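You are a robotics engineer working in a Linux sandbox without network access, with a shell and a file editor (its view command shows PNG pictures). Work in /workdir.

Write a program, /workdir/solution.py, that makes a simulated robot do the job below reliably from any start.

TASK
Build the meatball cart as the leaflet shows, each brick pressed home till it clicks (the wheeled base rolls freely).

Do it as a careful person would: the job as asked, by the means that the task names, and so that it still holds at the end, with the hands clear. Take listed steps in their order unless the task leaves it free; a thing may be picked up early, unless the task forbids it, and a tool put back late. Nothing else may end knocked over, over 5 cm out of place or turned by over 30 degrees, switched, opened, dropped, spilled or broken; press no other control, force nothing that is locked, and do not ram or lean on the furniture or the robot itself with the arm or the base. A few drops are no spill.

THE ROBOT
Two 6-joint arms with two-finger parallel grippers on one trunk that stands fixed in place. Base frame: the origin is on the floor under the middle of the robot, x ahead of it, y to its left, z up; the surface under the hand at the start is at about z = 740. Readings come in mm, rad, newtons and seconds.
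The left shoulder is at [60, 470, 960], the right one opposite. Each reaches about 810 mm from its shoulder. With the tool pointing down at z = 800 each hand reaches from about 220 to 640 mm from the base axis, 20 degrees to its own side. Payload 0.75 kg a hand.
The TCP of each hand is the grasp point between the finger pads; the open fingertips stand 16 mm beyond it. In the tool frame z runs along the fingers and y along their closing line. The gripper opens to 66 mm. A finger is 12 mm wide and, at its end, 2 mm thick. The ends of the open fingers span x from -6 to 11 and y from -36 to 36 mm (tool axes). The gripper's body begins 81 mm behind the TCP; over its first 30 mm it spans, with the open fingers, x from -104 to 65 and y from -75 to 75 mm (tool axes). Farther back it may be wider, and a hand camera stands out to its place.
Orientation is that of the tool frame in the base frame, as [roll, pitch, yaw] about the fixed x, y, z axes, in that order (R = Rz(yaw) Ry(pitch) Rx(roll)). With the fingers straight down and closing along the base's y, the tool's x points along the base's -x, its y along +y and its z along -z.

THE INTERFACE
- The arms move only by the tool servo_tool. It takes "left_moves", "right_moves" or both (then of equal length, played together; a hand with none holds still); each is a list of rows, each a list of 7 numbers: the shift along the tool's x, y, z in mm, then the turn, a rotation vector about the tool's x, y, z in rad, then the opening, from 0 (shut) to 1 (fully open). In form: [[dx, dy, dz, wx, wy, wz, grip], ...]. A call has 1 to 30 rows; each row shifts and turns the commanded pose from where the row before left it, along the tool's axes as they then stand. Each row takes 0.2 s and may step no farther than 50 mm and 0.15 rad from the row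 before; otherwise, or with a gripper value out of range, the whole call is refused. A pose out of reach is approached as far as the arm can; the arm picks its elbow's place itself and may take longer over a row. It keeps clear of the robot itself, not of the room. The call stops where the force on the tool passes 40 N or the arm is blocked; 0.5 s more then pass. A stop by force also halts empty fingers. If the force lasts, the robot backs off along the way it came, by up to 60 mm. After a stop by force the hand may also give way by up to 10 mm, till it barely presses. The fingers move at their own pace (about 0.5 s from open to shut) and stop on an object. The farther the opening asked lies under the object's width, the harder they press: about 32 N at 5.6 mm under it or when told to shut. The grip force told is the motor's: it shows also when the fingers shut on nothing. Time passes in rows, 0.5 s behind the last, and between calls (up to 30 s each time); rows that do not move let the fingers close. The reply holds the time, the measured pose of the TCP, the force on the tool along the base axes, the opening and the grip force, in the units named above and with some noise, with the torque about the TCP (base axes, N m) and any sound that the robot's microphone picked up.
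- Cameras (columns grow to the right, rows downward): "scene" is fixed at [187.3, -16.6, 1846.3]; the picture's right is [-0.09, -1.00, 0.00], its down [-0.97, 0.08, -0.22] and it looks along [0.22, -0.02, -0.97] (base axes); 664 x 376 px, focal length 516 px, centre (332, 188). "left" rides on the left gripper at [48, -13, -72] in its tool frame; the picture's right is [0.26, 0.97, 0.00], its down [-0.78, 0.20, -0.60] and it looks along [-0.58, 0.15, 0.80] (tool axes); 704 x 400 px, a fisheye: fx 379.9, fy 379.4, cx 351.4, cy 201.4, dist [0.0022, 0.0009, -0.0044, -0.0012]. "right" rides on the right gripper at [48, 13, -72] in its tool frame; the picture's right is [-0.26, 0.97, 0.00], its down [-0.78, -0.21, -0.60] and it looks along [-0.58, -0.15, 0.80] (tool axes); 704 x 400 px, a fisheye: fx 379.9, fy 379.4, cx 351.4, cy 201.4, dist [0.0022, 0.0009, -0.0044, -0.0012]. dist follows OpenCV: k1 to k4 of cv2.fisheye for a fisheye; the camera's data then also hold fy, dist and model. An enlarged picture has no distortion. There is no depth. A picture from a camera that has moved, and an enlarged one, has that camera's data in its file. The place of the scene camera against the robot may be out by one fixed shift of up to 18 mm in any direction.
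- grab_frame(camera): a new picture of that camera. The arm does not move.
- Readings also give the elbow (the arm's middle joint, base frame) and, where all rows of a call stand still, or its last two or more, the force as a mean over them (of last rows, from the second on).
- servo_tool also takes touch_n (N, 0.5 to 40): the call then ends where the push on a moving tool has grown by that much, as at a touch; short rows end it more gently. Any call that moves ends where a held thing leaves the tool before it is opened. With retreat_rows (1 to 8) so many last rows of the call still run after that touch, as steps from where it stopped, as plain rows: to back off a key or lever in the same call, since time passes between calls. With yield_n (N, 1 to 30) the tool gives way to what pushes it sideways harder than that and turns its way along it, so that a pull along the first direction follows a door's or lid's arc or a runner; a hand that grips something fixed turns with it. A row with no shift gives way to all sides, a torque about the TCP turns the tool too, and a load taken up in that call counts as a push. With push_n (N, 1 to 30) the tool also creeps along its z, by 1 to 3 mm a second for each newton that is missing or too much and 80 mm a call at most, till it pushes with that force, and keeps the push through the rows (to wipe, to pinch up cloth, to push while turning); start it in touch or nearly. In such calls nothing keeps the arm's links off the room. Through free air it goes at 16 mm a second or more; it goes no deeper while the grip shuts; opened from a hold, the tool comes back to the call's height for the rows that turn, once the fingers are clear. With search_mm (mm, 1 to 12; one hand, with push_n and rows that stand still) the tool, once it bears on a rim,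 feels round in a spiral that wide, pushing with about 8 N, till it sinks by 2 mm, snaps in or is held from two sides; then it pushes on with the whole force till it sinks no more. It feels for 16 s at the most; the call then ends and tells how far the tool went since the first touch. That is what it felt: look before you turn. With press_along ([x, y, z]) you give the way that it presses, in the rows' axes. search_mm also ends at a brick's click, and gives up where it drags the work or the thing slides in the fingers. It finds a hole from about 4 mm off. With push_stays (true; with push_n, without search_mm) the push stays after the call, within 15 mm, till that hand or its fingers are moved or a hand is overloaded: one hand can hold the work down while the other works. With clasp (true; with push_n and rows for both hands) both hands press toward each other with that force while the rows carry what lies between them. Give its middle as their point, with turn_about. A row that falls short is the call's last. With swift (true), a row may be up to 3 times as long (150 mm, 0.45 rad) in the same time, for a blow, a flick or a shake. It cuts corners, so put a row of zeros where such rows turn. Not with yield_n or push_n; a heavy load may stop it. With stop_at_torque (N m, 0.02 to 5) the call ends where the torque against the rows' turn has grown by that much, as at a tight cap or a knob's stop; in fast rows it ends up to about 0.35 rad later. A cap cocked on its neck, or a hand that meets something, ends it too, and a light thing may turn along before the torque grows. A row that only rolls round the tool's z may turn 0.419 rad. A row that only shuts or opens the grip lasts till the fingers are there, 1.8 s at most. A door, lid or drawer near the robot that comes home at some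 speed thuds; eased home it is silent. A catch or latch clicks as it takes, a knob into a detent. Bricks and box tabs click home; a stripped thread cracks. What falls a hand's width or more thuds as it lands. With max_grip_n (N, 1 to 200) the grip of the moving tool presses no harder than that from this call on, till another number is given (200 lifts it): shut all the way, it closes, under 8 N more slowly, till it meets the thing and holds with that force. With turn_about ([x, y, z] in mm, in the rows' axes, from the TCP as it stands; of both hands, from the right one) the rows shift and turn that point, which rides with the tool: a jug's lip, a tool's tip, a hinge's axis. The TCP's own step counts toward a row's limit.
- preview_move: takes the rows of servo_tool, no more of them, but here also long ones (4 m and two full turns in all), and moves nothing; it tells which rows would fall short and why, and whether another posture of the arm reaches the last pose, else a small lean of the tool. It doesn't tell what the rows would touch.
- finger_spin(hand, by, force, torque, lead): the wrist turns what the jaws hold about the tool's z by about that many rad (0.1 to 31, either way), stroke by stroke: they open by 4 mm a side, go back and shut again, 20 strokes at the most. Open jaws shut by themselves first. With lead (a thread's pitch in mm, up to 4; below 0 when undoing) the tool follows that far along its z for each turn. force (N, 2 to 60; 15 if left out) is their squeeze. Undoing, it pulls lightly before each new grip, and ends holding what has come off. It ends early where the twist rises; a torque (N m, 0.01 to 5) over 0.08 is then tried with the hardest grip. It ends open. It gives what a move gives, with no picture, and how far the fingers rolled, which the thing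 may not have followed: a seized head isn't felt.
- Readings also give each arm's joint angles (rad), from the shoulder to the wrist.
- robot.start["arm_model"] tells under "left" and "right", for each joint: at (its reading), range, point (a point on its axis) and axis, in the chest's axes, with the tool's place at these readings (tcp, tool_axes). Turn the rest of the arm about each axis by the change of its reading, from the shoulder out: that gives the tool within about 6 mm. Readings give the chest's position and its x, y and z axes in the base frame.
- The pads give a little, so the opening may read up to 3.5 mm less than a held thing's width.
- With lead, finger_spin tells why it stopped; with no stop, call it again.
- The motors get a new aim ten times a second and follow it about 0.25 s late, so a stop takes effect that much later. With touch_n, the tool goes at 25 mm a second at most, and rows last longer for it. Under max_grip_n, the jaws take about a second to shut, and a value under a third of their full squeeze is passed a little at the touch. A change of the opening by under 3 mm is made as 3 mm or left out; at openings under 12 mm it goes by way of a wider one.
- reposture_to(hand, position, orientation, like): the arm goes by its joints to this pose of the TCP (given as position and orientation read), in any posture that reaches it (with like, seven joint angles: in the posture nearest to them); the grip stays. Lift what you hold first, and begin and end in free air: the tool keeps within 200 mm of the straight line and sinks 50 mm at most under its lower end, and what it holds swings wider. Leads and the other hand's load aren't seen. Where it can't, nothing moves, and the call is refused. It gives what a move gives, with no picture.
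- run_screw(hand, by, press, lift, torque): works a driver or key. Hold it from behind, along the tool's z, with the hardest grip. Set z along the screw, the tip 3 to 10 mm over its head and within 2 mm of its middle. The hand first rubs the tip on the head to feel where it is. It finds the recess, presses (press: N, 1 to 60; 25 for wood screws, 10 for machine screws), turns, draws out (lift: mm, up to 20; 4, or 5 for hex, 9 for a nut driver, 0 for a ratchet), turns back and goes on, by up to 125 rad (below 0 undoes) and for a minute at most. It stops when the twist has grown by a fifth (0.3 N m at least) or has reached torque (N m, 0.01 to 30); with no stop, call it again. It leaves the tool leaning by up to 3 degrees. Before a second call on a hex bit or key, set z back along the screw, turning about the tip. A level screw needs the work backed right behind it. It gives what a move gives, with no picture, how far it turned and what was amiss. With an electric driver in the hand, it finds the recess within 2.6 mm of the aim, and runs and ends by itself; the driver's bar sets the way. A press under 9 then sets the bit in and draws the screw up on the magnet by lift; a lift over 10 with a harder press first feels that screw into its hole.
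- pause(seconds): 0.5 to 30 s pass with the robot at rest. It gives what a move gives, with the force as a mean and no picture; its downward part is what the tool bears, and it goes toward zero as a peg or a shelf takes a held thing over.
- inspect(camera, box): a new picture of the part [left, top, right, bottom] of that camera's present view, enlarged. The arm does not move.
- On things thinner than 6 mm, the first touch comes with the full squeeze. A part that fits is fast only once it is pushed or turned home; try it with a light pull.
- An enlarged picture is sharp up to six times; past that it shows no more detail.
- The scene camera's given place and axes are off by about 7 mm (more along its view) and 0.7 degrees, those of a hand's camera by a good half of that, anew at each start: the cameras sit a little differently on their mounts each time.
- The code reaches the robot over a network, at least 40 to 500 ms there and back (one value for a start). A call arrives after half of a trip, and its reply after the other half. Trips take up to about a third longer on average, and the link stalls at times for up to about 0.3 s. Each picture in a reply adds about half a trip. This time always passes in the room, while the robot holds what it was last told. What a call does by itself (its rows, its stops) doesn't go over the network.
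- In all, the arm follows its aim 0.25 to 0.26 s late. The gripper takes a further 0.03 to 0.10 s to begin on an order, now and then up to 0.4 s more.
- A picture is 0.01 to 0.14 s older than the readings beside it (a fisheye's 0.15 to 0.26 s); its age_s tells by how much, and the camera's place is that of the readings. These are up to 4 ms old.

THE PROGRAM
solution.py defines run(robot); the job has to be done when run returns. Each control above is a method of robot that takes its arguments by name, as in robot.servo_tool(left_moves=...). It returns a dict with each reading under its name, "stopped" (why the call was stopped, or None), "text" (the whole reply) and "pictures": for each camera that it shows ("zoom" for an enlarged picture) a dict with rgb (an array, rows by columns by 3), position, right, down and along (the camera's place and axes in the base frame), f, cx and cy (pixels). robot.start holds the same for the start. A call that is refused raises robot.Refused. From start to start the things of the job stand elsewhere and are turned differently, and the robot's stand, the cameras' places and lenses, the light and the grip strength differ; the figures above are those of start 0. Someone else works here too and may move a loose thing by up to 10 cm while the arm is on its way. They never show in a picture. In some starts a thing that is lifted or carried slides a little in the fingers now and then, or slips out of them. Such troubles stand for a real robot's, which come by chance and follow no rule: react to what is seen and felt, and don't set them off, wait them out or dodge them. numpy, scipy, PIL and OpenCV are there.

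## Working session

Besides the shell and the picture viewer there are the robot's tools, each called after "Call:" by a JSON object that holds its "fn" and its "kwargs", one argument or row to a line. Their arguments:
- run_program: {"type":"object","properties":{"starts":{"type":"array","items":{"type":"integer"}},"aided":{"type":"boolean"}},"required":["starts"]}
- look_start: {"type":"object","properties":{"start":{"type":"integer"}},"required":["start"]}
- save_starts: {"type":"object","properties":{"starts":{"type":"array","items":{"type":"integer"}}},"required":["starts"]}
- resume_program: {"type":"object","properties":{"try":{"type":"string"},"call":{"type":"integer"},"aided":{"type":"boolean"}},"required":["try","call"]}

Start 0 reads:
time: 0.0
left_position: [276.1, 84.5, 1049.9]
left_orientation: [3.127, -0.009, 3.138]
left_contact_force: [-0.8, -1.2, 0.7]
left_wrist_torque: [0.03, 0.01, -0.01]
left_opening: 65.9
left_grip_force: 0.1
left_joint angles: [1.059, 0.302, 0.0, 1.199, 0.0, 1.658, 1.056]
left_elbow: [130.9, 342.9, 1229.1]
right_position: [380.0, -244.8, 1021.2]
right_orientation: [-3.133, -0.01, -3.14]
right_contact_force: [-0.2, -0.1, -0.6]
right_wrist_torque: [-0.01, 0.0, 0.02]
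right_opening: 65.9
right_grip_force: 0.1
right_joint angles: [0.614, 0.122, 0.0, 1.548, 0.0, 1.487, 0.611]
right_elbow: [138.1, -414.8, 1251.0]
chest position: [0.1, -0.0, 960.0]
chest axes: [[1.0, -0.0002, 0.0], [0.0002, 1.0, 0.0], [0.0, 0.0, 1.0]]
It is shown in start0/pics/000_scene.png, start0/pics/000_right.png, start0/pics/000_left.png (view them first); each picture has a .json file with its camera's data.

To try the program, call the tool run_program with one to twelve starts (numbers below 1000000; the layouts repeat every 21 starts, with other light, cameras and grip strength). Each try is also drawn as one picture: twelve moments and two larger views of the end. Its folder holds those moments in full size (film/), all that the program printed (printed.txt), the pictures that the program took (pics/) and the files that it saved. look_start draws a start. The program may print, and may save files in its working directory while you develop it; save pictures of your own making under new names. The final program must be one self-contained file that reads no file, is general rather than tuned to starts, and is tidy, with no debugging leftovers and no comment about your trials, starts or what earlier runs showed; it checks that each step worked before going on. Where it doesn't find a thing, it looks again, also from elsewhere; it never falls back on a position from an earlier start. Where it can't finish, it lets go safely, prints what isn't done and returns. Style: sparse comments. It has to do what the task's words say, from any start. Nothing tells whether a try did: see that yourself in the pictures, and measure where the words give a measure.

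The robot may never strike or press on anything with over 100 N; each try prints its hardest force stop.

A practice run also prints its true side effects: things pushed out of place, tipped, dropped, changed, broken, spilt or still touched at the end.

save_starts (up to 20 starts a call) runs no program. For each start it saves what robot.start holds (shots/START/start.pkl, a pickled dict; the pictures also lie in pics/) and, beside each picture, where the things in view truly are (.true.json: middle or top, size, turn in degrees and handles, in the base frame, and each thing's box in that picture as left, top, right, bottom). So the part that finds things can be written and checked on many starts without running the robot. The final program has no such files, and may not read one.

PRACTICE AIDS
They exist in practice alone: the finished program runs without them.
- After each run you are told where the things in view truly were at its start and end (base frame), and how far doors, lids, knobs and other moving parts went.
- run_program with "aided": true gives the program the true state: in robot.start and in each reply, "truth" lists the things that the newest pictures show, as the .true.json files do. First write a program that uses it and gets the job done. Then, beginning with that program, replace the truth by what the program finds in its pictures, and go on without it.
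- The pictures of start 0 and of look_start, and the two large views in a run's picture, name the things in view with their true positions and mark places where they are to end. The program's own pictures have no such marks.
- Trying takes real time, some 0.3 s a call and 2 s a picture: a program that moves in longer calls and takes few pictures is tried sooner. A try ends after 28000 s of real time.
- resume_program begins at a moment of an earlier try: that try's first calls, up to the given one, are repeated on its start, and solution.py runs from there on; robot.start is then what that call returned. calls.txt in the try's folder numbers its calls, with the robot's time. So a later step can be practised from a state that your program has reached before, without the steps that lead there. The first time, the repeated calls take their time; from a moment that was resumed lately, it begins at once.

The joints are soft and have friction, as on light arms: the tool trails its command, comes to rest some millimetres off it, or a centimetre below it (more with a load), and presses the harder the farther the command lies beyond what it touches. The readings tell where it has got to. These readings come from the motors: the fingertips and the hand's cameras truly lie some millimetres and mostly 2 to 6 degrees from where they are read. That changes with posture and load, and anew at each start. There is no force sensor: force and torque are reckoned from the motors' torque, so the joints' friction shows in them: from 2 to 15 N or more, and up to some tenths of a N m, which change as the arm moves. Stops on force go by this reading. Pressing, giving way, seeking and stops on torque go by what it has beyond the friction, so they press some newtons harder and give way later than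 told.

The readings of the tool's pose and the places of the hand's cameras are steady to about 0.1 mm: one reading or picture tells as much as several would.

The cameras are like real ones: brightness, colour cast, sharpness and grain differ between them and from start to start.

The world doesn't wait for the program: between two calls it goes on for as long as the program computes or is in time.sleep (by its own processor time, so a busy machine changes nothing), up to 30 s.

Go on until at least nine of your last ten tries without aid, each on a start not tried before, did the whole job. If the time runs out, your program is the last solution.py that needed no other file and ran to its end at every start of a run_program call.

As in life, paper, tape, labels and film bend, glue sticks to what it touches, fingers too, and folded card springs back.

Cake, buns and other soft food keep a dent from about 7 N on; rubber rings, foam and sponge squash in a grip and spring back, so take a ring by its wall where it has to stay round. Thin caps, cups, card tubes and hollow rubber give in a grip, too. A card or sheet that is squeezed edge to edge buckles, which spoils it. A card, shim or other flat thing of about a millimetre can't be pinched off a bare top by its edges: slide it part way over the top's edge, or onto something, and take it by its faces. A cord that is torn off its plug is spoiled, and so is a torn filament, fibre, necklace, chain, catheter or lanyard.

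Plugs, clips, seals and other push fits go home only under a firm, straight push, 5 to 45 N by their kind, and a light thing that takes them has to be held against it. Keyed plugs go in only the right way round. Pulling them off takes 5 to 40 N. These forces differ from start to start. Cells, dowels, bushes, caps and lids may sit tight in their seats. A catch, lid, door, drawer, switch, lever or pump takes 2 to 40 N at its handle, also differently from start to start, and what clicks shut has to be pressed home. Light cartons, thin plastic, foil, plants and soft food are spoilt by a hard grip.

```bash
cd /workdir; ls -laR . | head -50; cat start0/pics/*.json; nproc; free -g; python3 -c "import cv2, numpy, scipy; print(cv2.__version__, numpy.__version__, scipy.__version__)"
```

```text
.:
total 16
drwxr-xr-x  4 agent agent 4096 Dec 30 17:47 .
drwxr-xr-x 22 root  root  4096 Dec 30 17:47 ..
drwxr-xr-x  2 agent agent 4096 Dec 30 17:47 pics
drwxr-xr-x  3 agent agent 4096 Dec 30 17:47 start0

./pics:
total 8
drwxr-xr-x 2 agent agent 4096 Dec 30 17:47 .
drwxr-xr-x 4 agent agent 4096 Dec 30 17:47 ..

./start0:
total 12
drwxr-xr-x 3 agent agent 4096 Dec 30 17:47 .
drwxr-xr-x 4 agent agent 4096 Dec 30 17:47 ..
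drwxr-xr-x 2 agent agent 4096 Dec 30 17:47 pics

./start0/pics:
total 1140
drwxr-xr-x 2 agent agent   4096 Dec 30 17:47 .
drwxr-xr-x 3 agent agent   4096 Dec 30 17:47 ..
-rw-r--r-- 1 agent agent    271 Jan  1  1970 000_left.json
-rw-r--r-- 1 agent agent 365698 Jan  1  1970 000_left.png
-rw-r--r-- 1 agent agent    276 Jan  1  1970 000_right.json
-rw-r--r-- 1 agent agent 388849 Jan  1  1970 000_right.png
-rw-r--r-- 1 agent agent    197 Jan  1  1970 000_scene.json
-rw-r--r-- 1 agent agent 386856 Jan  1  1970 000_scene.png
{"position": [228.3, 71.2, 1121.6], "right": [-0.2531, 0.9673, 0.0159], "down": [0.7811, 0.1947, 0.5932], "along": [0.5707, 0.1625, -0.8048], "f": 379.9, "cx": 351.4, "cy": 201.4, "fy": 379.4, "dist": [0.0022, 0.0009, -0.0044, -0.0012], "model": "fisheye", "age_s": 0.19}{"position": [332.3, -231.3, 1094.4], "right": [0.2528, 0.9674, -0.0117], "down": [0.7831, -0.1976, 0.5897], "along": [0.5683, -0.1582, -0.8075], "f": 379.9, "cx": 351.4, "cy": 201.4, "fy": 379.4, "dist": [0.0022, 0.0009, -0.0044, -0.0012], "model": "fisheye", "age_s": 0.226}{"position": [187.3, -16.6, 1846.3], "right": [-0.0866, -0.9962, 0.0], "down": [-0.9713, 0.0844, -0.2225], "along": [0.2217, -0.0193, -0.9749], "f": 516.5, "cx": 332.0, "cy": 188.0, "age_s": 0.044}2
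               total        used        free      shared  buff/cache   available
Mem:               3           0           3           0           0           3
Swap:              0           0           0
4.12.0 2.3.5 1.16.1
```

View /workdir/start0/pics/000_scene.png

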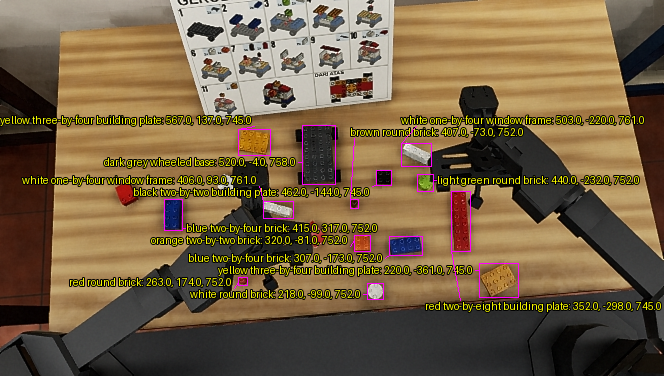

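View /workdir/start0/pics/000_right.png

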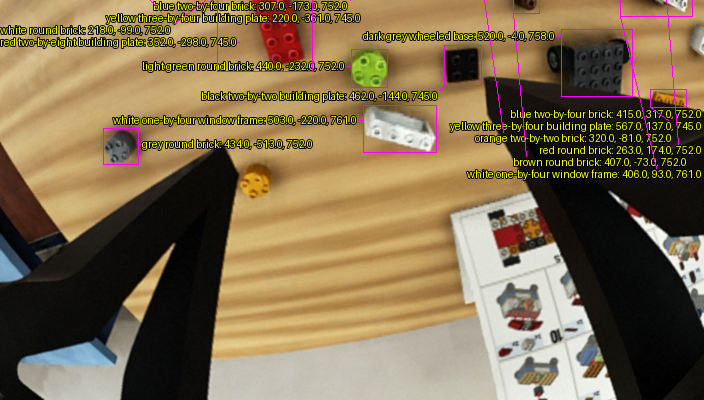

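View /workdir/start0/pics/000_left.png

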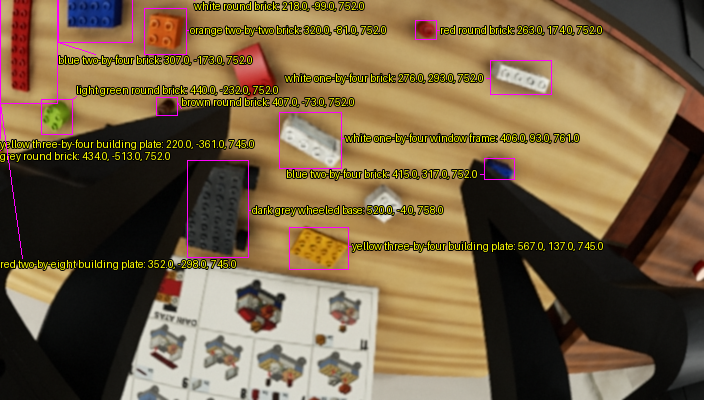

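Call:
{"fn": "save_starts", "kwargs": {
  "starts": [0,1,2,3,4,5,6,7,8,9,10,11,12,13,14,15,16,17,18,19]
}}

```text
shots/0: start.pkl, pics/000_scene.true.json, pics/000_right.true.json, pics/000_left.true.json
shots/1: start.pkl, pics/000_scene.true.json, pics/000_right.true.json, pics/000_left.true.json
shots/2: start.pkl, pics/000_scene.true.json, pics/000_right.true.json, pics/000_left.true.json
shots/3: start.pkl, pics/000_scene.true.json, pics/000_right.true.json, pics/000_left.true.json
shots/4: start.pkl, pics/000_scene.true.json, pics/000_right.true.json, pics/000_left.true.json
shots/5: start.pkl, pics/000_scene.true.json, pics/000_right.true.json, pics/000_left.true.json
shots/6: start.pkl, pics/000_scene.true.json, pics/000_right.true.json, pics/000_left.true.json
shots/7: start.pkl, pics/000_scene.true.json, pics/000_right.true.json, pics/000_left.true.json
shots/8: start.pkl, pics/000_scene.true.json, pics/000_right.true.json, pics/000_left.true.json
shots/9: start.pkl, pics/000_scene.true.json, pics/000_right.true.json, pics/000_left.true.json
shots/10: start.pkl, pics/000_scene.true.json, pics/000_right.true.json, pics/000_left.true.json
shots/11: start.pkl, pics/000_scene.true.json, pics/000_right.true.json, pics/000_left.true.json
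shots/12: start.pkl, pics/000_scene.true.json, pics/000_right.true.json, pics/000_left.true.json
shots/13: start.pkl, pics/000_scene.true.json, pics/000_right.true.json, pics/000_left.true.json
shots/14: start.pkl, pics/000_scene.true.json, pics/000_right.true.json, pics/000_left.true.json
shots/15: start.pkl, pics/000_scene.true.json, pics/000_right.true.json, pics/000_left.true.json
shots/16: start.pkl, pics/000_scene.true.json, pics/000_right.true.json, pics/000_left.true.json
shots/17: start.pkl, pics/000_scene.true.json, pics/000_right.true.json, pics/000_left.true.json
shots/18: start.pkl, pics/000_scene.true.json, pics/000_right.true.json, pics/000_left.true.json
shots/19: start.pkl, pics/000_scene.true.json, pics/000_right.true.json, pics/000_left.true.json
```

Call:
{"fn": "look_start", "kwargs": {
  "start": 1
}}

```text
time: 0.0
left_position: [429.5, 283.0, 1028.9]
left_orientation: [3.136, -0.014, 3.14]
left_contact_force: [-0.3, -0.7, 0.3]
left_wrist_torque: [-0.01, 0.06, 0.01]
left_opening: 66.1
left_grip_force: 0.0
left_joint angles: [0.468, 0.199, 0.0, 1.417, 0.002, 1.541, 0.464]
left_elbow: [165.1, 416.9, 1242.1]
right_position: [347.3, -55.4, 965.0]
right_orientation: [-3.128, -0.01, -3.137]
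right_contact_force: [-0.3, 0.2, 0.4]
right_wrist_torque: [-0.01, -0.02, 0.0]
right_opening: 66.1
right_grip_force: 0.0
right_joint angles: [0.963, 0.553, 0.0, 1.08, 0.002, 1.525, 0.958]
right_elbow: [179.1, -299.1, 1184.1]
chest position: [0.1, -0.0, 959.9]
chest axes: [[1.0, 0.0, 0.0], [0.0, 1.0, 0.0], [0.0, 0.0, 1.0]]
pictures: runs/002_start1/pics/000_scene.png, runs/002_start1/pics/000_right.png, runs/002_start1/pics/000_left.png
```

```bash
cd /workdir; ls shots/0 shots/0/pics; cat shots/0/pics/000_scene.true.json; echo; python3 -c "
import pickle
d=pickle.load(open('shots/0/start.pkl','rb'))
for k,v in d.items():
    if k=='pictures':
        for c,p in v.items(): print(c,{a:(b if a!='rgb' else b.shape) for a,b in p.items()})
    else: print(k,repr(v))
"
```

```text
shots/0:
pics
start.pkl

shots/0/pics:
000_left.json
000_left.png
000_left.true.json
000_right.json
000_right.png
000_right.true.json
000_scene.json
000_scene.png
000_scene.true.json
{"time_s": 0.0, "things": [{"name": "dark grey wheeled base", "centre": [520.0, -4.0, 758.0], "size": [128.0, 90.0, 36.0], "yaw": 179.0, "tilt": 0, "foot_top_z": [740.0, 776.0], "box": [302, 125, 335, 184]}, {"name": "blue two-by-four brick", "centre": [307.0, -173.0, 752.0], "size": [64.0, 32.0, 23.0], "yaw": -87.0, "tilt": 0, "foot_top_z": [740.0, 763.0], "box": [389, 236, 422, 255]}, {"name": "blue two-by-four brick", "centre": [415.0, 317.0, 752.0], "size": [64.0, 32.0, 23.0], "yaw": -3.0, "tilt": 0, "foot_top_z": [740.0, 763.0], "box": [164, 199, 182, 230]}, {"name": "white one-by-four brick", "centre": [276.0, 293.0, 752.0], "size": [64.0, 16.0, 23.0], "yaw": 94.0, "tilt": 0, "foot_top_z": [740.0, 763.0]}, {"name": "light green round brick", "centre": [440.0, -232.0, 752.0], "size": [32.0, 32.0, 23.0], "yaw": 150.0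, "tilt": 0, "foot_top_z": [740.0, 763.0], "box": [417, 174, 433, 191]}, {"name": "yellow three-by-four building plate", "centre": [220.0, -361.0, 745.0], "size": [64.0, 48.0, 11.0], "yaw": 111.0, "tilt": 0, "foot_top_z": [740.0, 751.0], "box": [479, 263, 518, 297]}, {"name": "yellow three-by-four building plate", "centre": [567.0, 137.0, 745.0], "size": [64.0, 48.0, 11.0], "yaw": 76.0, "tilt": 0, "foot_top_z": [740.0, 751.0], "box": [238, 129, 270, 155]}, {"name": "grey round brick", "centre": [434.0, -513.0, 752.0], "size": [32.0, 32.0, 23.0], "yaw": -97.0, "tilt": 0, "foot_top_z": [740.0, 763.0]}, {"name": "black two-by-two building plate", "centre": [462.0, -144.0, 745.0], "size": [32.0, 32.0, 11.0], "yaw": 84.0, "tilt": 0, "foot_top_z": [740.0, 751.0], "box": [376, 170, 391, 185]}, {"name": "orange two-by-two brick", "centre": [320.0, -81.0, 752.0], "size": [32.0, 32.0, 23.0], "yaw": 88.0, "tilt": 0, "foot_top_z": [740.0, 763.0], "box": [354, 235, 370, 251]}, {"name": "white round brick", "centre": [218.0, -99.0, 752.0], "size": [32.0, 32.0, 23.0], "yaw": 33.0, "tilt": 0, "foot_top_z": [740.0, 763.0], "box": [367, 283, 383, 299]}, {"name": "red round brick", "centre": [263.0, 174.0, 752.0], "size": [16.0, 16.0, 23.0], "yaw": 104.0, "tilt": 0, "foot_top_z": [740.0, 763.0], "box": [238, 277, 247, 285]}, {"name": "brown round brick", "centre": [407.0, -73.0, 752.0], "size": [16.0, 16.0, 23.0], "yaw": 11.0, "tilt": 0, "foot_top_z": [740.0, 763.0], "box": [350, 199, 358, 208]}, {"name": "white one-by-four window frame", "centre": [406.0, 93.0, 761.0], "size": [64.0, 16.0, 43.0], "yaw": -110.0, "tilt": 0, "foot_top_z": [740.0, 783.0], "box": [263, 201, 293, 218]}, {"name": "white one-by-four window frame", "centre": [503.0, -220.0, 761.0], "size": [64.0, 16.0, 43.0], "yaw":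 -121.0, "tilt": 0, "foot_top_z": [740.0, 783.0], "box": [401, 143, 431, 166]}, {"name": "red two-by-eight building plate", "centre": [352.0, -298.0, 745.0], "size": [128.0, 32.0, 11.0], "yaw": -4.0, "tilt": 0, "foot_top_z": [740.0, 751.0], "box": [451, 191, 470, 251]}]}
stopped None
text 'time: 0.0\nleft_position: [276.1, 84.5, 1049.9]\nleft_orientation: [3.127, -0.009, 3.138]\nleft_contact_force: [-0.8, -1.2, 0.7]\nleft_wrist_torque: [0.03, 0.01, -0.01]\nleft_opening: 65.9\nleft_grip_force: 0.1\nleft_joint angles: [1.059, 0.302, 0.0, 1.199, 0.0, 1.658, 1.056]\nleft_elbow: [130.9, 342.9, 1229.1]\nright_position: [380.0, -244.8, 1021.2]\nright_orientation: [-3.133, -0.01, -3.14]\nright_contact_force: [-0.2, -0.1, -0.6]\nright_wrist_torque: [-0.01, 0.0, 0.02]\nright_opening: 65.9\nright_grip_force: 0.1\nright_joint angles: [0.614, 0.122, 0.0, 1.548, 0.0, 1.487, 0.611]\nright_elbow: [138.1, -414.8, 1251.0]\nchest position: [0.1, -0.0, 960.0]\nchest axes: [[1.0, -0.0002, 0.0], [0.0002, 1.0, 0.0], [0.0, 0.0, 1.0]]'
time 0.0
left_position [276.1, 84.5, 1049.9]
left_orientation [3.127, -0.009, 3.138]
left_contact_force [-0.8, -1.2, 0.7]
left_wrist_torque [0.03, 0.01, -0.01]
left_opening 65.9
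left_grip_force 0.1
left_joint angles [1.059, 0.302, 0.0, 1.199, 0.0, 1.658, 1.056]
left_elbow [130.9, 342.9, 1229.1]
right_position [380.0, -244.8, 1021.2]
right_orientation [-3.133, -0.01, -3.14]
right_contact_force [-0.2, -0.1, -0.6]
right_wrist_torque [-0.01, 0.0, 0.02]
right_opening 65.9
right_grip_force 0.1
right_joint angles [0.614, 0.122, 0.0, 1.548, 0.0, 1.487, 0.611]
right_elbow [138.1, -414.8, 1251.0]
chest position [0.1, -0.0, 960.0]
chest axes [[1.0, -0.0002, 0.0], [0.0002, 1.0, 0.0], [0.0, 0.0, 1.0]]
scene {'position': array([ 187.3,  -16.6, 1846.3]), 'right': array([-0.0866, -0.9962,  0.    ]), 'down': array([-0.9713,  0.0844, -0.2225]), 'along': array([ 0.2217, -0.0193, -0.9749]), 'f': 516.5, 'cx': 332.0, 'cy': 188.0, 'age_s': 0.044, 'rgb': (376, 664, 3)}
right {'position': array([ 332.3, -231.3, 1094.4]), 'right': array([ 0.2528,  0.9674, -0.0117]), 'down': array([ 0.7831, -0.1976,  0.5897]), 'along': array([ 0.5683, -0.1582, -0.8075]), 'f': 379.9, 'cx': 351.4, 'cy': 201.4, 'fy': 379.4, 'dist': array([ 0.0022,  0.0009, -0.0044, -0.0012]), 'model': 'fisheye', 'age_s': 0.226, 'rgb': (400, 704, 3)}
left {'position': array([ 228.3,   71.2, 1121.6]), 'right': array([-0.2531,  0.9673,  0.0159]), 'down': array([0.7811, 0.1947, 0.5932]), 'along': array([ 0.5707,  0.1625, -0.8048]), 'f': 379.9, 'cx': 351.4, 'cy': 201.4, 'fy': 379.4, 'dist': array([ 0.0022,  0.0009, -0.0044, -0.0012]), 'model': 'fisheye', 'age_s': 0.19, 'rgb': (400, 704, 3)}
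arm_model {'left': {'at': [1.05976, 0.30159, 0.0, 1.19939, 0.00052, 1.65754, 1.05523], 'range': [[-3.05433, 3.05433], [-1.81514, 1.22173], [0.0, 0.0], [0.03491, 3.10669], [-3.05433, 3.05433], [-1.8326, 2.19911], [-3.05433, 3.05433]], 'point': [[60.0, 470.0, -48.0], [60.0, 470.0, 0.0], [60.0, 470.0, 0.0], [131.4, 342.7, 268.8], [229.0, 168.7, 282.7], [277.8, 81.6, 289.7], [276.9, 83.2, 184.9]], 'axis': [[0.0, 0.0, -1.0], [0.8722, 0.4891, 0.0], [0.0, 0.0, 0.0], [0.8722, 0.4891, 0.0], [-0.488, 0.8701, -0.0697], [0.8722, 0.4891, -0.0005], [0.0087, -0.0146, 0.9999]], 'slides': [False, False, False, False, False, False, False], 'tcp': [276.1, 84.6, 90.0], 'tool_axes': [[-1.0, 0.0036, 0.008], [0.0037, 0.9999, 0.0145], [-0.0079, 0.0146, -0.9999]]}, 'right': {'at': [0.61366, 0.12217, 0.0, 1.54741, -0.00052, 1.48685, 0.61069], 'range': [[-3.05433, 3.05433], [-1.81514, 1.22173], [0.0, 0.0], [0.03491, 3.10669], [-3.05433, 3.05433], [-1.8326, 2.19911], [-3.05433, 3.05433]], 'point': [[60.0, -470.0, -48.1], [60.0, -470.0, 0.0], [60.0, -470.0, 0.0], [138.2, -414.9, 290.5], [300.9, -300.3, 270.8], [382.3, -243.0, 260.9], [381.0, -244.0, 156.2]], 'axis': [[0.0, 0.0, 1.0], [-0.5758, 0.8176, 0.0], [0.0, 0.0, 0.0], [-0.5758, 0.8176, 0.0], [0.8136, 0.573, -0.0986], [-0.5759, 0.8175, -0.0005], [-0.0118, -0.0089, -0.9999]], 'slides': [False, False, False, False, False, False, False], 'tcp': [380.0, -244.8, 61.2], 'tool_axes': [[-0.9999, -0.0022, 0.011], [-0.0023, 1.0, -0.0089], [-0.011, -0.0089, -0.9999]]}}
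```

View /workdir/runs/002_start1/pics/000_scene.png

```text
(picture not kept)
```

```bash
cd /workdir; python3 - <<'E'
import json,glob
for s in range(20):
    seen={}
    for c in ['scene','left','right']:
        for t in json.load(open(f'shots/{s}/pics/000_{c}.true.json'))['things']:
            seen[(t['name'],tuple(t['centre']))]=t
    print('START',s,len(seen))
    if s<4:
      for k,t in sorted(seen.items()): print('   ',t['name'],t['centre'],t['size'],t['yaw'],t['tilt'],{a:b for a,b in t.items() if a not in('name','centre','size','yaw','tilt','box','foot_top_z')})
    else:
      print('   ', sorted(k[0] for k in seen))
E
python3 - <<'E'
from PIL import Image
ims=[Image.open(f'/workdir/shots/{s}/pics/000_scene.png') for s in range(20)]
for k in range(2):
    W=Image.new('RGB',(664*3,376*4))
    for i,im in enumerate(ims[k*10:k*10+10]): W.paste(im,((i%3)*664,(i//3)*376))
    W.save(f'/tmp/m{k}.png')
E
```

```text
START 0 16
    black two-by-two building plate [462.0, -144.0, 745.0] [32.0, 32.0, 11.0] 84.0 0 {}
    blue two-by-four brick [307.0, -173.0, 752.0] [64.0, 32.0, 23.0] -87.0 0 {}
    blue two-by-four brick [415.0, 317.0, 752.0] [64.0, 32.0, 23.0] -3.0 0 {}
    brown round brick [407.0, -73.0, 752.0] [16.0, 16.0, 23.0] 11.0 0 {}
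    dark grey wheeled base [520.0, -4.0, 758.0] [128.0, 90.0, 36.0] 179.0 0 {}
    grey round brick [434.0, -513.0, 752.0] [32.0, 32.0, 23.0] -97.0 0 {}
    light green round brick [440.0, -232.0, 752.0] [32.0, 32.0, 23.0] 150.0 0 {}
    orange two-by-two brick [320.0, -81.0, 752.0] [32.0, 32.0, 23.0] 88.0 0 {}
    red round brick [263.0, 174.0, 752.0] [16.0, 16.0, 23.0] 104.0 0 {}
    red two-by-eight building plate [352.0, -298.0, 745.0] [128.0, 32.0, 11.0] -4.0 0 {}
    white one-by-four brick [276.0, 293.0, 752.0] [64.0, 16.0, 23.0] 94.0 0 {}
    white one-by-four window frame [406.0, 93.0, 761.0] [64.0, 16.0, 43.0] -110.0 0 {}
    white one-by-four window frame [503.0, -220.0, 761.0] [64.0, 16.0, 43.0] -121.0 0 {}
    white round brick [218.0, -99.0, 752.0] [32.0, 32.0, 23.0] 33.0 0 {}
    yellow three-by-four building plate [220.0, -361.0, 745.0] [64.0, 48.0, 11.0] 111.0 0 {}
    yellow three-by-four building plate [567.0, 137.0, 745.0] [64.0, 48.0, 11.0] 76.0 0 {}
START 1 16
    black two-by-two building plate [336.0, 1.0, 745.0] [32.0, 32.0, 11.0] 113.0 0 {}
    blue two-by-four brick [315.0, -101.0, 752.0] [64.0, 32.0, 23.0] -17.0 0 {}
    blue two-by-four brick [516.0, 132.0, 752.0] [64.0, 32.0, 23.0] -12.0 0 {}
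    brown round brick [483.0, 0.0, 752.0] [16.0, 16.0, 23.0] -16.0 0 {}
    dark grey wheeled base [601.0, 329.0, 758.0] [128.0, 90.0, 36.0] -19.0 0 {}
    grey round brick [388.0, -103.0, 752.0] [32.0, 32.0, 23.0] -41.0 0 {}
    light green round brick [577.0, -321.0, 752.0] [32.0, 32.0, 23.0] -140.0 0 {}
    orange two-by-two brick [399.0, 178.0, 752.0] [32.0, 32.0, 23.0] 100.0 0 {}
    red round brick [270.0, 380.0, 752.0] [16.0, 16.0, 23.0] 67.0 0 {}
    red two-by-eight building plate [388.0, -412.0, 745.0] [128.0, 32.0, 11.0] -180.0 0 {}
    white one-by-four brick [452.0, 263.0, 752.0] [64.0, 16.0, 23.0] -81.0 0 {}
    white one-by-four window frame [285.0, -233.0, 761.0] [64.0, 16.0, 43.0] 57.0 0 {}
    white one-by-four window frame [462.0, 520.0, 761.0] [64.0, 16.0, 43.0] -78.0 0 {}
    white round brick [541.0, 54.0, 752.0] [32.0, 32.0, 23.0] -11.0 0 {}
    yellow three-by-four building plate [401.0, 383.0, 745.0] [64.0, 48.0, 11.0] -33.0 0 {}
    yellow three-by-four building plate [592.0, -124.0, 745.0] [64.0, 48.0, 11.0] -170.0 0 {}
START 2 16
    black two-by-two building plate [576.0, -210.0, 745.0] [32.0, 32.0, 11.0] 111.0 0 {}
    blue two-by-four brick [296.0, -195.0, 752.0] [64.0, 32.0, 23.0] -151.0 0 {}
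    blue two-by-four brick [547.0, 230.0, 752.0] [64.0, 32.0, 23.0] 74.0 0 {}
    brown round brick [230.0, 12.0, 752.0] [16.0, 16.0, 23.0] -25.0 0 {}
    dark grey wheeled base [443.0, -74.0, 758.0] [128.0, 90.0, 36.0] -68.0 0 {}
    grey round brick [473.0, -390.0, 752.0] [32.0, 32.0, 23.0] -104.0 0 {}
    light green round brick [394.0, -291.0, 752.0] [32.0, 32.0, 23.0] 14.0 0 {}
    orange two-by-two brick [565.0, 4.0, 752.0] [32.0, 32.0, 23.0] 146.0 0 {}
    red round brick [555.0, 148.0, 752.0] [16.0, 16.0, 23.0] 0.0 0 {}
    red two-by-eight building plate [579.0, -352.0, 745.0] [128.0, 32.0, 11.0] 23.0 0 {}
    white one-by-four brick [443.0, 196.0, 752.0] [64.0, 16.0, 23.0] 169.0 0 {}
    white one-by-four window frame [292.0, 2.0, 761.0] [64.0, 16.0, 43.0] 26.0 0 {}
    white one-by-four window frame [451.0, -200.0, 761.0] [64.0, 16.0, 43.0] 120.0 0 {}
    white round brick [326.0, -319.0, 752.0] [32.0, 32.0, 23.0] 134.0 0 {}
    yellow three-by-four building plate [395.0, 127.0, 745.0] [64.0, 48.0, 11.0] 72.0 0 {}
    yellow three-by-four building plate [411.0, -640.0, 745.0] [64.0, 48.0, 11.0] -149.0 0 {}
START 3 16
    black two-by-two building plate [458.0, -350.0, 745.0] [32.0, 32.0, 11.0] -146.0 0 {}
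    blue two-by-four brick [404.0, 14.0, 752.0] [64.0, 32.0, 23.0] 165.0 0 {}
    blue two-by-four brick [422.0, 281.0, 752.0] [64.0, 32.0, 23.0] -35.0 0 {}
    brown round brick [409.0, -77.0, 752.0] [16.0, 16.0, 23.0] 25.0 0 {}
    dark grey wheeled base [510.0, 141.0, 758.0] [128.0, 90.0, 36.0] 10.0 0 {}
    grey round brick [530.0, -382.0, 752.0] [32.0, 32.0, 23.0] 175.0 0 {}
    light green round brick [459.0, -413.0, 752.0] [32.0, 32.0, 23.0] -5.0 0 {}
    orange two-by-two brick [302.0, 169.0, 752.0] [32.0, 32.0, 23.0] -84.0 0 {}
    red round brick [314.0, 110.0, 752.0] [16.0, 16.0, 23.0] 168.0 0 {}
    red two-by-eight building plate [542.0, -80.0, 745.0] [128.0, 32.0, 11.0] 67.0 0 {}
    white one-by-four brick [404.0, 195.0, 752.0] [64.0, 16.0, 23.0] 73.0 0 {}
    white one-by-four window frame [298.0, -197.0, 761.0] [64.0, 16.0, 43.0] 163.0 0 {}
    white one-by-four window frame [305.0, 442.0, 761.0] [64.0, 16.0, 43.0] -53.0 0 {}
    white round brick [271.0, -32.0, 752.0] [32.0, 32.0, 23.0] -87.0 0 {}
    yellow three-by-four building plate [434.0, -196.0, 745.0] [64.0, 48.0, 11.0] 80.0 0 {}
    yellow three-by-four building plate [545.0, 469.0, 745.0] [64.0, 48.0, 11.0] -2.0 0 {}
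START 4 16
    ['black two-by-two building plate', 'blue two-by-four brick', 'blue two-by-four brick', 'brown round brick', 'dark grey wheeled base', 'grey round brick', 'light green round brick', 'orange two-by-two brick', 'red round brick', 'red two-by-eight building plate', 'white one-by-four brick', 'white one-by-four window frame', 'white one-by-four window frame', 'white round brick', 'yellow three-by-four building plate', 'yellow three-by-four building plate']
START 5 16
    ['black two-by-two building plate', 'blue two-by-four brick', 'blue two-by-four brick', 'dark grey wheeled base', 'grey round brick', 'light green round brick', 'orange two-by-two brick', 'red round brick', 'red two-by-eight building plate', 'red two-by-three sloped brick', 'white one-by-four brick', 'white one-by-four window frame', 'white one-by-four window frame', 'white round brick', 'yellow three-by-four building plate', 'yellow three-by-four building plate']
START 6 16
    ['black two-by-two building plate', 'blue two-by-four brick', 'blue two-by-four brick', 'brown round brick', 'dark grey wheeled base', 'grey round brick', 'light green round brick', 'orange two-by-two brick', 'red round brick', 'red two-by-eight building plate', 'white one-by-four brick', 'white one-by-four window frame', 'white one-by-four window frame', 'white round brick', 'yellow three-by-four building plate', 'yellow three-by-four building plate']
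START 7 16
    ['black two-by-two building plate', 'blue two-by-four brick', 'blue two-by-four brick', 'brown round brick', 'dark grey wheeled base', 'grey round brick', 'light green round brick', 'orange two-by-two brick', 'red round brick', 'red two-by-eight building plate', 'white one-by-four brick', 'white one-by-four window frame', 'white one-by-four window frame', 'white round brick', 'yellow three-by-four building plate', 'yellow three-by-four building plate']
START 8 16
    ['black two-by-two building plate', 'blue two-by-four brick', 'blue two-by-four brick', 'brown round brick', 'dark grey wheeled base', 'grey round brick', 'light green round brick', 'orange two-by-two brick', 'red round brick', 'red two-by-eight building plate', 'white one-by-four brick', 'white one-by-four window frame', 'white one-by-four window frame', 'white round brick', 'yellow three-by-four building plate', 'yellow three-by-four building plate']
START 9 16
    ['black two-by-two building plate', 'blue two-by-four brick', 'blue two-by-four brick', 'brown round brick', 'dark grey wheeled base', 'grey round brick', 'light green round brick', 'orange two-by-two brick', 'red round brick', 'red two-by-eight building plate', 'white one-by-four brick', 'white one-by-four window frame', 'white one-by-four window frame', 'white round brick', 'yellow three-by-four building plate', 'yellow three-by-four building plate']
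START 10 16
    ['black two-by-two building plate', 'blue two-by-four brick', 'blue two-by-four brick', 'dark grey wheeled base', 'grey round brick', 'light green round brick', 'orange two-by-two brick', 'red round brick', 'red two-by-eight building plate', 'red two-by-three sloped brick', 'white one-by-four brick', 'white one-by-four window frame', 'white one-by-four window frame', 'white round brick', 'yellow three-by-four building plate', 'yellow three-by-four building plate']
START 11 16
    ['black two-by-two building plate', 'blue two-by-four brick', 'blue two-by-four brick', 'brown round brick', 'dark grey wheeled base', 'grey round brick', 'light green round brick', 'orange two-by-two brick', 'red round brick', 'red two-by-eight building plate', 'white one-by-four brick', 'white one-by-four window frame', 'white one-by-four window frame', 'white round brick', 'yellow three-by-four building plate', 'yellow three-by-four building plate']
START 12 16
    ['black two-by-two building plate', 'blue two-by-four brick', 'blue two-by-four brick', 'brown round brick', 'dark grey wheeled base', 'grey round brick', 'light green round brick', 'orange two-by-two brick', 'red round brick', 'red two-by-eight building plate', 'white one-by-four brick', 'white one-by-four window frame', 'white one-by-four window frame', 'white round brick', 'yellow three-by-four building plate', 'yellow three-by-four building plate']
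START 13 16
    ['black two-by-two building plate', 'blue two-by-four brick', 'blue two-by-four brick', 'brown round brick', 'dark grey wheeled base', 'grey round brick', 'light green round brick', 'orange two-by-two brick', 'red round brick', 'red two-by-eight building plate', 'white one-by-four brick', 'white one-by-four window frame', 'white one-by-four window frame', 'white round brick', 'yellow three-by-four building plate', 'yellow three-by-four building plate']
START 14 16
    ['black two-by-two building plate', 'blue two-by-four brick', 'blue two-by-four brick', 'brown round brick', 'dark grey wheeled base', 'grey round brick', 'light green round brick', 'orange two-by-two brick', 'red round brick', 'red two-by-eight building plate', 'white one-by-four brick', 'white one-by-four window frame', 'white one-by-four window frame', 'white round brick', 'yellow three-by-four building plate', 'yellow three-by-four building plate']
START 15 16
    ['black two-by-two building plate', 'blue two-by-four brick', 'blue two-by-four brick', 'brown round brick', 'dark grey wheeled base', 'grey round brick', 'light green round brick', 'orange two-by-two brick', 'red round brick', 'red two-by-eight building plate', 'white one-by-four brick', 'white one-by-four window frame', 'white one-by-four window frame', 'white round brick', 'yellow three-by-four building plate', 'yellow three-by-four building plate']
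START 16 16
    ['black two-by-two building plate', 'blue two-by-four brick', 'blue two-by-four brick', 'brown round brick', 'dark grey wheeled base', 'grey round brick', 'light green round brick', 'orange two-by-two brick', 'red round brick', 'red two-by-eight building plate', 'white one-by-four brick', 'white one-by-four window frame', 'white one-by-four window frame', 'white round brick', 'yellow three-by-four building plate', 'yellow three-by-four building plate']
START 17 16
    ['black two-by-two building plate', 'blue two-by-four brick', 'blue two-by-four brick', 'brown round brick', 'dark grey wheeled base', 'grey round brick', 'light green round brick', 'orange two-by-two brick', 'red round brick', 'red two-by-eight building plate', 'white one-by-four brick', 'white one-by-four window frame', 'white one-by-four window frame', 'white round brick', 'yellow three-by-four building plate', 'yellow three-by-four building plate']
START 18 16
    ['black two-by-two building plate', 'blue two-by-four brick', 'blue two-by-four brick', 'brown round brick', 'dark grey wheeled base', 'grey round brick', 'light green round brick', 'orange two-by-two brick', 'red round brick', 'red two-by-eight building plate', 'white one-by-four brick', 'white one-by-four window frame', 'white one-by-four window frame', 'white round brick', 'yellow three-by-four building plate', 'yellow three-by-four building plate']
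START 19 16
    ['black two-by-two building plate', 'blue two-by-four brick', 'blue two-by-four brick', 'brown round brick', 'dark grey wheeled base', 'grey round brick', 'light green round brick', 'orange two-by-two brick', 'red round brick', 'red two-by-eight building plate', 'white one-by-four brick', 'white one-by-four window frame', 'white one-by-four window frame', 'white round brick', 'yellow three-by-four building plate', 'yellow three-by-four building plate']
```

View /tmp/m0.png

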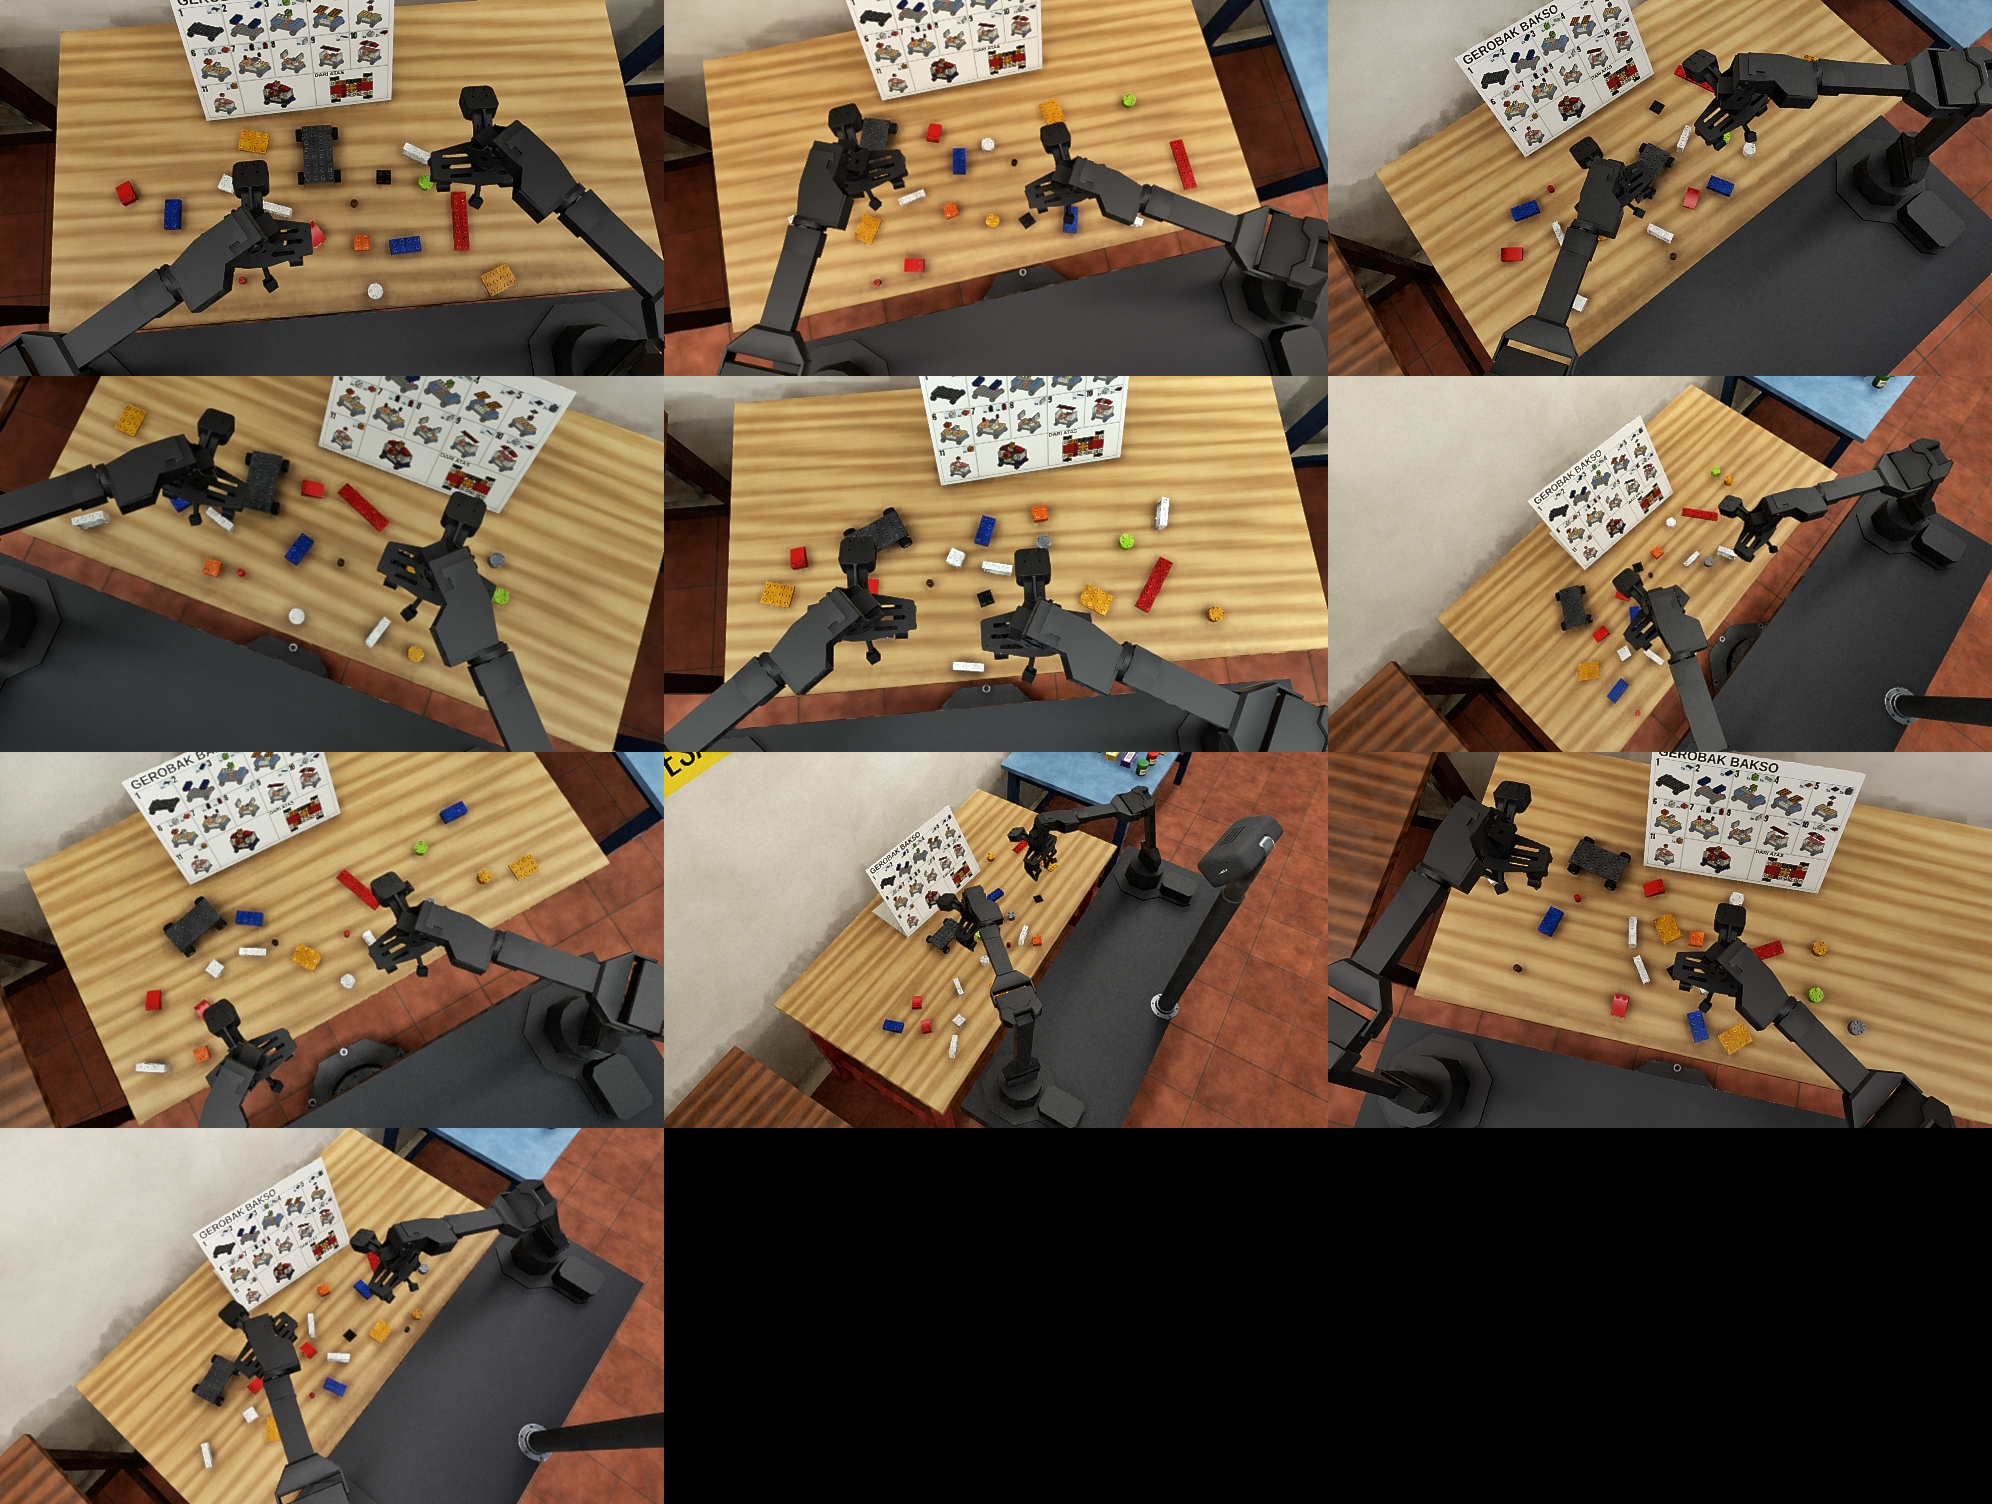

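```bash
cd /workdir; cat > solution.py <<'E'
import numpy as np, pickle
def run(robot):
    p=robot.start['pictures']['scene']
    def proj(X):
        d=np.array(X)-p['position']
        return np.array([p['cx']+p['f']*d@p['right']/(d@p['along']), p['cy']+p['f']*d@p['down']/(d@p['along'])])
    rgb=p['rgb']
    if p['position'][0]<190 and p['position'][0]>185:
        boxes=[[170,0,400,125],[175,0,285,62],[280,0,390,62],[180,45,290,107],[280,30,390,92],[195,62,305,124],[290,55,400,117]]
    else:
        boxes=[[120,10,330,160]]
    for b in boxes:
        r=robot.inspect(camera='scene',box=b)
        print(r['text'])
        z=r['pictures']['zoom']
        print({k:(v if k!='rgb' else v.shape) for k,v in z.items()})
E
```

```text
(no output)
```

Call:
{"fn": "run_program", "kwargs": {
  "starts": [0]
}}

```text
start 0: the program ran to its end; ended at 1 s after 7 calls; force stops 0; side effects: none; picture: runs/003_start0/film.png
truly, at the start (base frame, mm): dark grey wheeled base middle [520.0, -4.0, 758.0], turned 179.0 degrees; blue two-by-four brick middle [307.0, -173.0, 752.0], turned -87.0 degrees; blue two-by-four brick middle [415.0, 317.0, 752.0], turned -3.0 degrees; white one-by-four brick middle [276.0, 293.0, 752.0], turned 94.0 degrees; light green round brick middle [440.0, -232.0, 752.0], turned 150.0 degrees; yellow three-by-four building plate middle [220.0, -361.0, 745.0], turned 111.0 degrees; yellow three-by-four building plate middle [567.0, 137.0, 745.0], turned 76.0 degrees; grey round brick middle [434.0, -513.0, 752.0], turned -97.0 degrees; black two-by-two building plate middle [462.0, -144.0, 745.0], turned 84.0 degrees; orange two-by-two brick middle [320.0, -81.0, 752.0], turned 88.0 degrees; white round brick middle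 [218.0, -99.0, 752.0], turned 33.0 degrees; red round brick middle [263.0, 174.0, 752.0], turned 104.0 degrees; brown round brick middle [407.0, -73.0, 752.0], turned 11.0 degrees; white one-by-four window frame middle [406.0, 93.0, 761.0], turned -110.0 degrees; white one-by-four window frame middle [503.0, -220.0, 761.0], turned -121.0 degrees; red two-by-eight building plate middle [352.0, -298.0, 745.0], turned -4.0 degrees
truly, at the end (base frame, mm): dark grey wheeled base middle [520.0, -4.0, 758.0], turned 179.0 degrees; blue two-by-four brick middle [307.0, -173.0, 752.0], turned -87.0 degrees; blue two-by-four brick middle [415.0, 317.0, 752.0], turned -3.0 degrees; white one-by-four brick middle [276.0, 293.0, 752.0], turned 94.0 degrees; light green round brick middle [440.0, -232.0, 752.0], turned 150.0 degrees; yellow three-by-four building plate middle [220.0, -361.0, 745.0], turned 111.0 degrees; yellow three-by-four building plate middle [567.0, 137.0, 745.0], turned 76.0 degrees; grey round brick middle [434.0, -513.0, 752.0], turned -97.0 degrees; black two-by-two building plate middle [462.0, -144.0, 745.0], turned 84.0 degrees; orange two-by-two brick middle [320.0, -81.0, 752.0], turned 88.0 degrees; white round brick middle [218.0, -99.0, 752.0], turned 33.0 degrees; red round brick middle [263.0, 174.0, 752.0], turned 104.0 degrees; brown round brick middle [407.0, -73.0, 752.0], turned 11.0 degrees; white one-by-four window frame middle [406.0, 93.0, 761.0], turned -110.0 degrees; white one-by-four window frame middle [503.0, -220.0, 761.0], turned -121.0 degrees; red two-by-eight building plate middle [352.0, -298.0, 745.0], turned -4.0 degrees
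2.89 times; it has an f, cx and cy of its own
{'position': array([ 187.3,  -16.6, 1846.3]), 'right': array([-0.0866, -0.9962,  0.    ]), 'down': array([-0.9713,  0.0844, -0.2225]), 'along': array([ 0.2217, -0.0193, -0.9749]), 'f': 1491.2, 'cx': 467.7, 'cy': 542.7, 'age_s': 0.037, 'rgb': (376, 664, 3)}
6.04 times; it has an f, cx and cy of its own
{'position': array([ 187.3,  -16.6, 1846.3]), 'right': array([-0.0866, -0.9962,  0.    ]), 'down': array([-0.9713,  0.0844, -0.2225]), 'along': array([ 0.2217, -0.0193, -0.9749]), 'f': 3117.9, 'cx': 947.7, 'cy': 1134.8, 'age_s': 0.043, 'rgb': (376, 664, 3)}
6.04 times; it has an f, cx and cy of its own
{'position': array([ 187.3,  -16.6, 1846.3]), 'right': array([-0.0866, -0.9962,  0.    ]), 'down': array([-0.9713,  0.0844, -0.2225]), 'along': array([ 0.2217, -0.0193, -0.9749]), 'f': 3117.9, 'cx': 313.9, 'cy': 1134.8, 'age_s': 0.04, 'rgb': (376, 664, 3)}
6.04 times; it has an f, cx and cy of its own
{'position': array([ 187.3,  -16.6, 1846.3]), 'right': array([-0.0866, -0.9962,  0.    ]), 'down': array([-0.9713,  0.0844, -0.2225]), 'along': array([ 0.2217, -0.0193, -0.9749]), 'f': 3117.9, 'cx': 917.5, 'cy': 864.1, 'age_s': 0.046, 'rgb': (376, 664, 3)}
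6.04 times; it has an f, cx and cy of its own
{'position': array([ 187.3,  -16.6, 1846.3]), 'right': array([-0.0866, -0.9962,  0.    ]), 'down': array([-0.9713,  0.0844, -0.2225]), 'along': array([ 0.2217, -0.0193, -0.9749]), 'f': 3117.9, 'cx': 313.9, 'cy': 954.6, 'age_s': 0.02, 'rgb': (376, 664, 3)}
6.04 times; it has an f, cx and cy of its own
{'position': array([ 187.3,  -16.6, 1846.3]), 'right': array([-0.0866, -0.9962,  0.    ]), 'down': array([-0.9713,  0.0844, -0.2225]), 'along': array([ 0.2217, -0.0193, -0.9749]), 'f': 3117.9, 'cx': 827.0, 'cy': 761.5, 'age_s': 0.026, 'rgb': (376, 664, 3)}
6.04 times; it has an f, cx and cy of its own
{'position': array([ 187.3,  -16.6, 1846.3]), 'right': array([-0.0866, -0.9962,  0.    ]), 'down': array([-0.9713,  0.0844, -0.2225]), 'along': array([ 0.2217, -0.0193, -0.9749]), 'f': 3117.9, 'cx': 253.5, 'cy': 803.7, 'age_s': 0.023, 'rgb': (376, 664, 3)}
```

```bash
cd /workdir; ls -R runs/003_start0; cat runs/003_start0/calls.txt
```

```text
runs/003_start0:
calls.txt
film
film.png
pics
printed.txt
solution.py

runs/003_start0/film:
00_0s.png
01_0s.png
02_0s.png
03_0s.png
04_0s.png
05_0s.png
06_1s.png
07_1s.png
08_1s.png
09_1s.png
10_1s.png
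11_1s.png

runs/003_start0/pics:
000_left.json
000_left.png
000_right.json
000_right.png
000_scene.json
000_scene.png
001_zoom.json
001_zoom.png
002_zoom.json
002_zoom.png
003_zoom.json
003_zoom.png
004_zoom.json
004_zoom.png
005_zoom.json
005_zoom.png
006_zoom.json
006_zoom.png
007_zoom.json
007_zoom.png
1 0.1 s inspect
2 0.2 s inspect
3 0.3 s inspect
4 0.5 s inspect
5 0.6 s inspect
6 0.8 s inspect
7 0.9 s inspect
```

View /workdir/runs/003_start0/film.png

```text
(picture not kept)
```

```bash
cd /workdir; cat > mont.py <<'E'
import sys
from PIL import Image
def mont(files,out,cols=2,scale=1.0):
    ims=[Image.open(f).convert('RGB') for f in files]
    ims=[im.resize((int(im.width*scale),int(im.height*scale)),Image.LANCZOS) for im in ims]
    w=max(i.width for i in ims);h=max(i.height for i in ims)
    rows=(len(ims)+cols-1)//cols
    W=Image.new('RGB',(w*cols,h*rows))
    for i,im in enumerate(ims): W.paste(im,((i%cols)*w,(i//cols)*h))
    W.save(out)
if __name__=='__main__':
    mont(sys.argv[4:],sys.argv[1],int(sys.argv[2]),float(sys.argv[3]))
E
python3 mont.py /tmp/a.png 2 1.4 runs/003_start0/pics/00[2-7]_zoom.png
```

```text
(no output)
```

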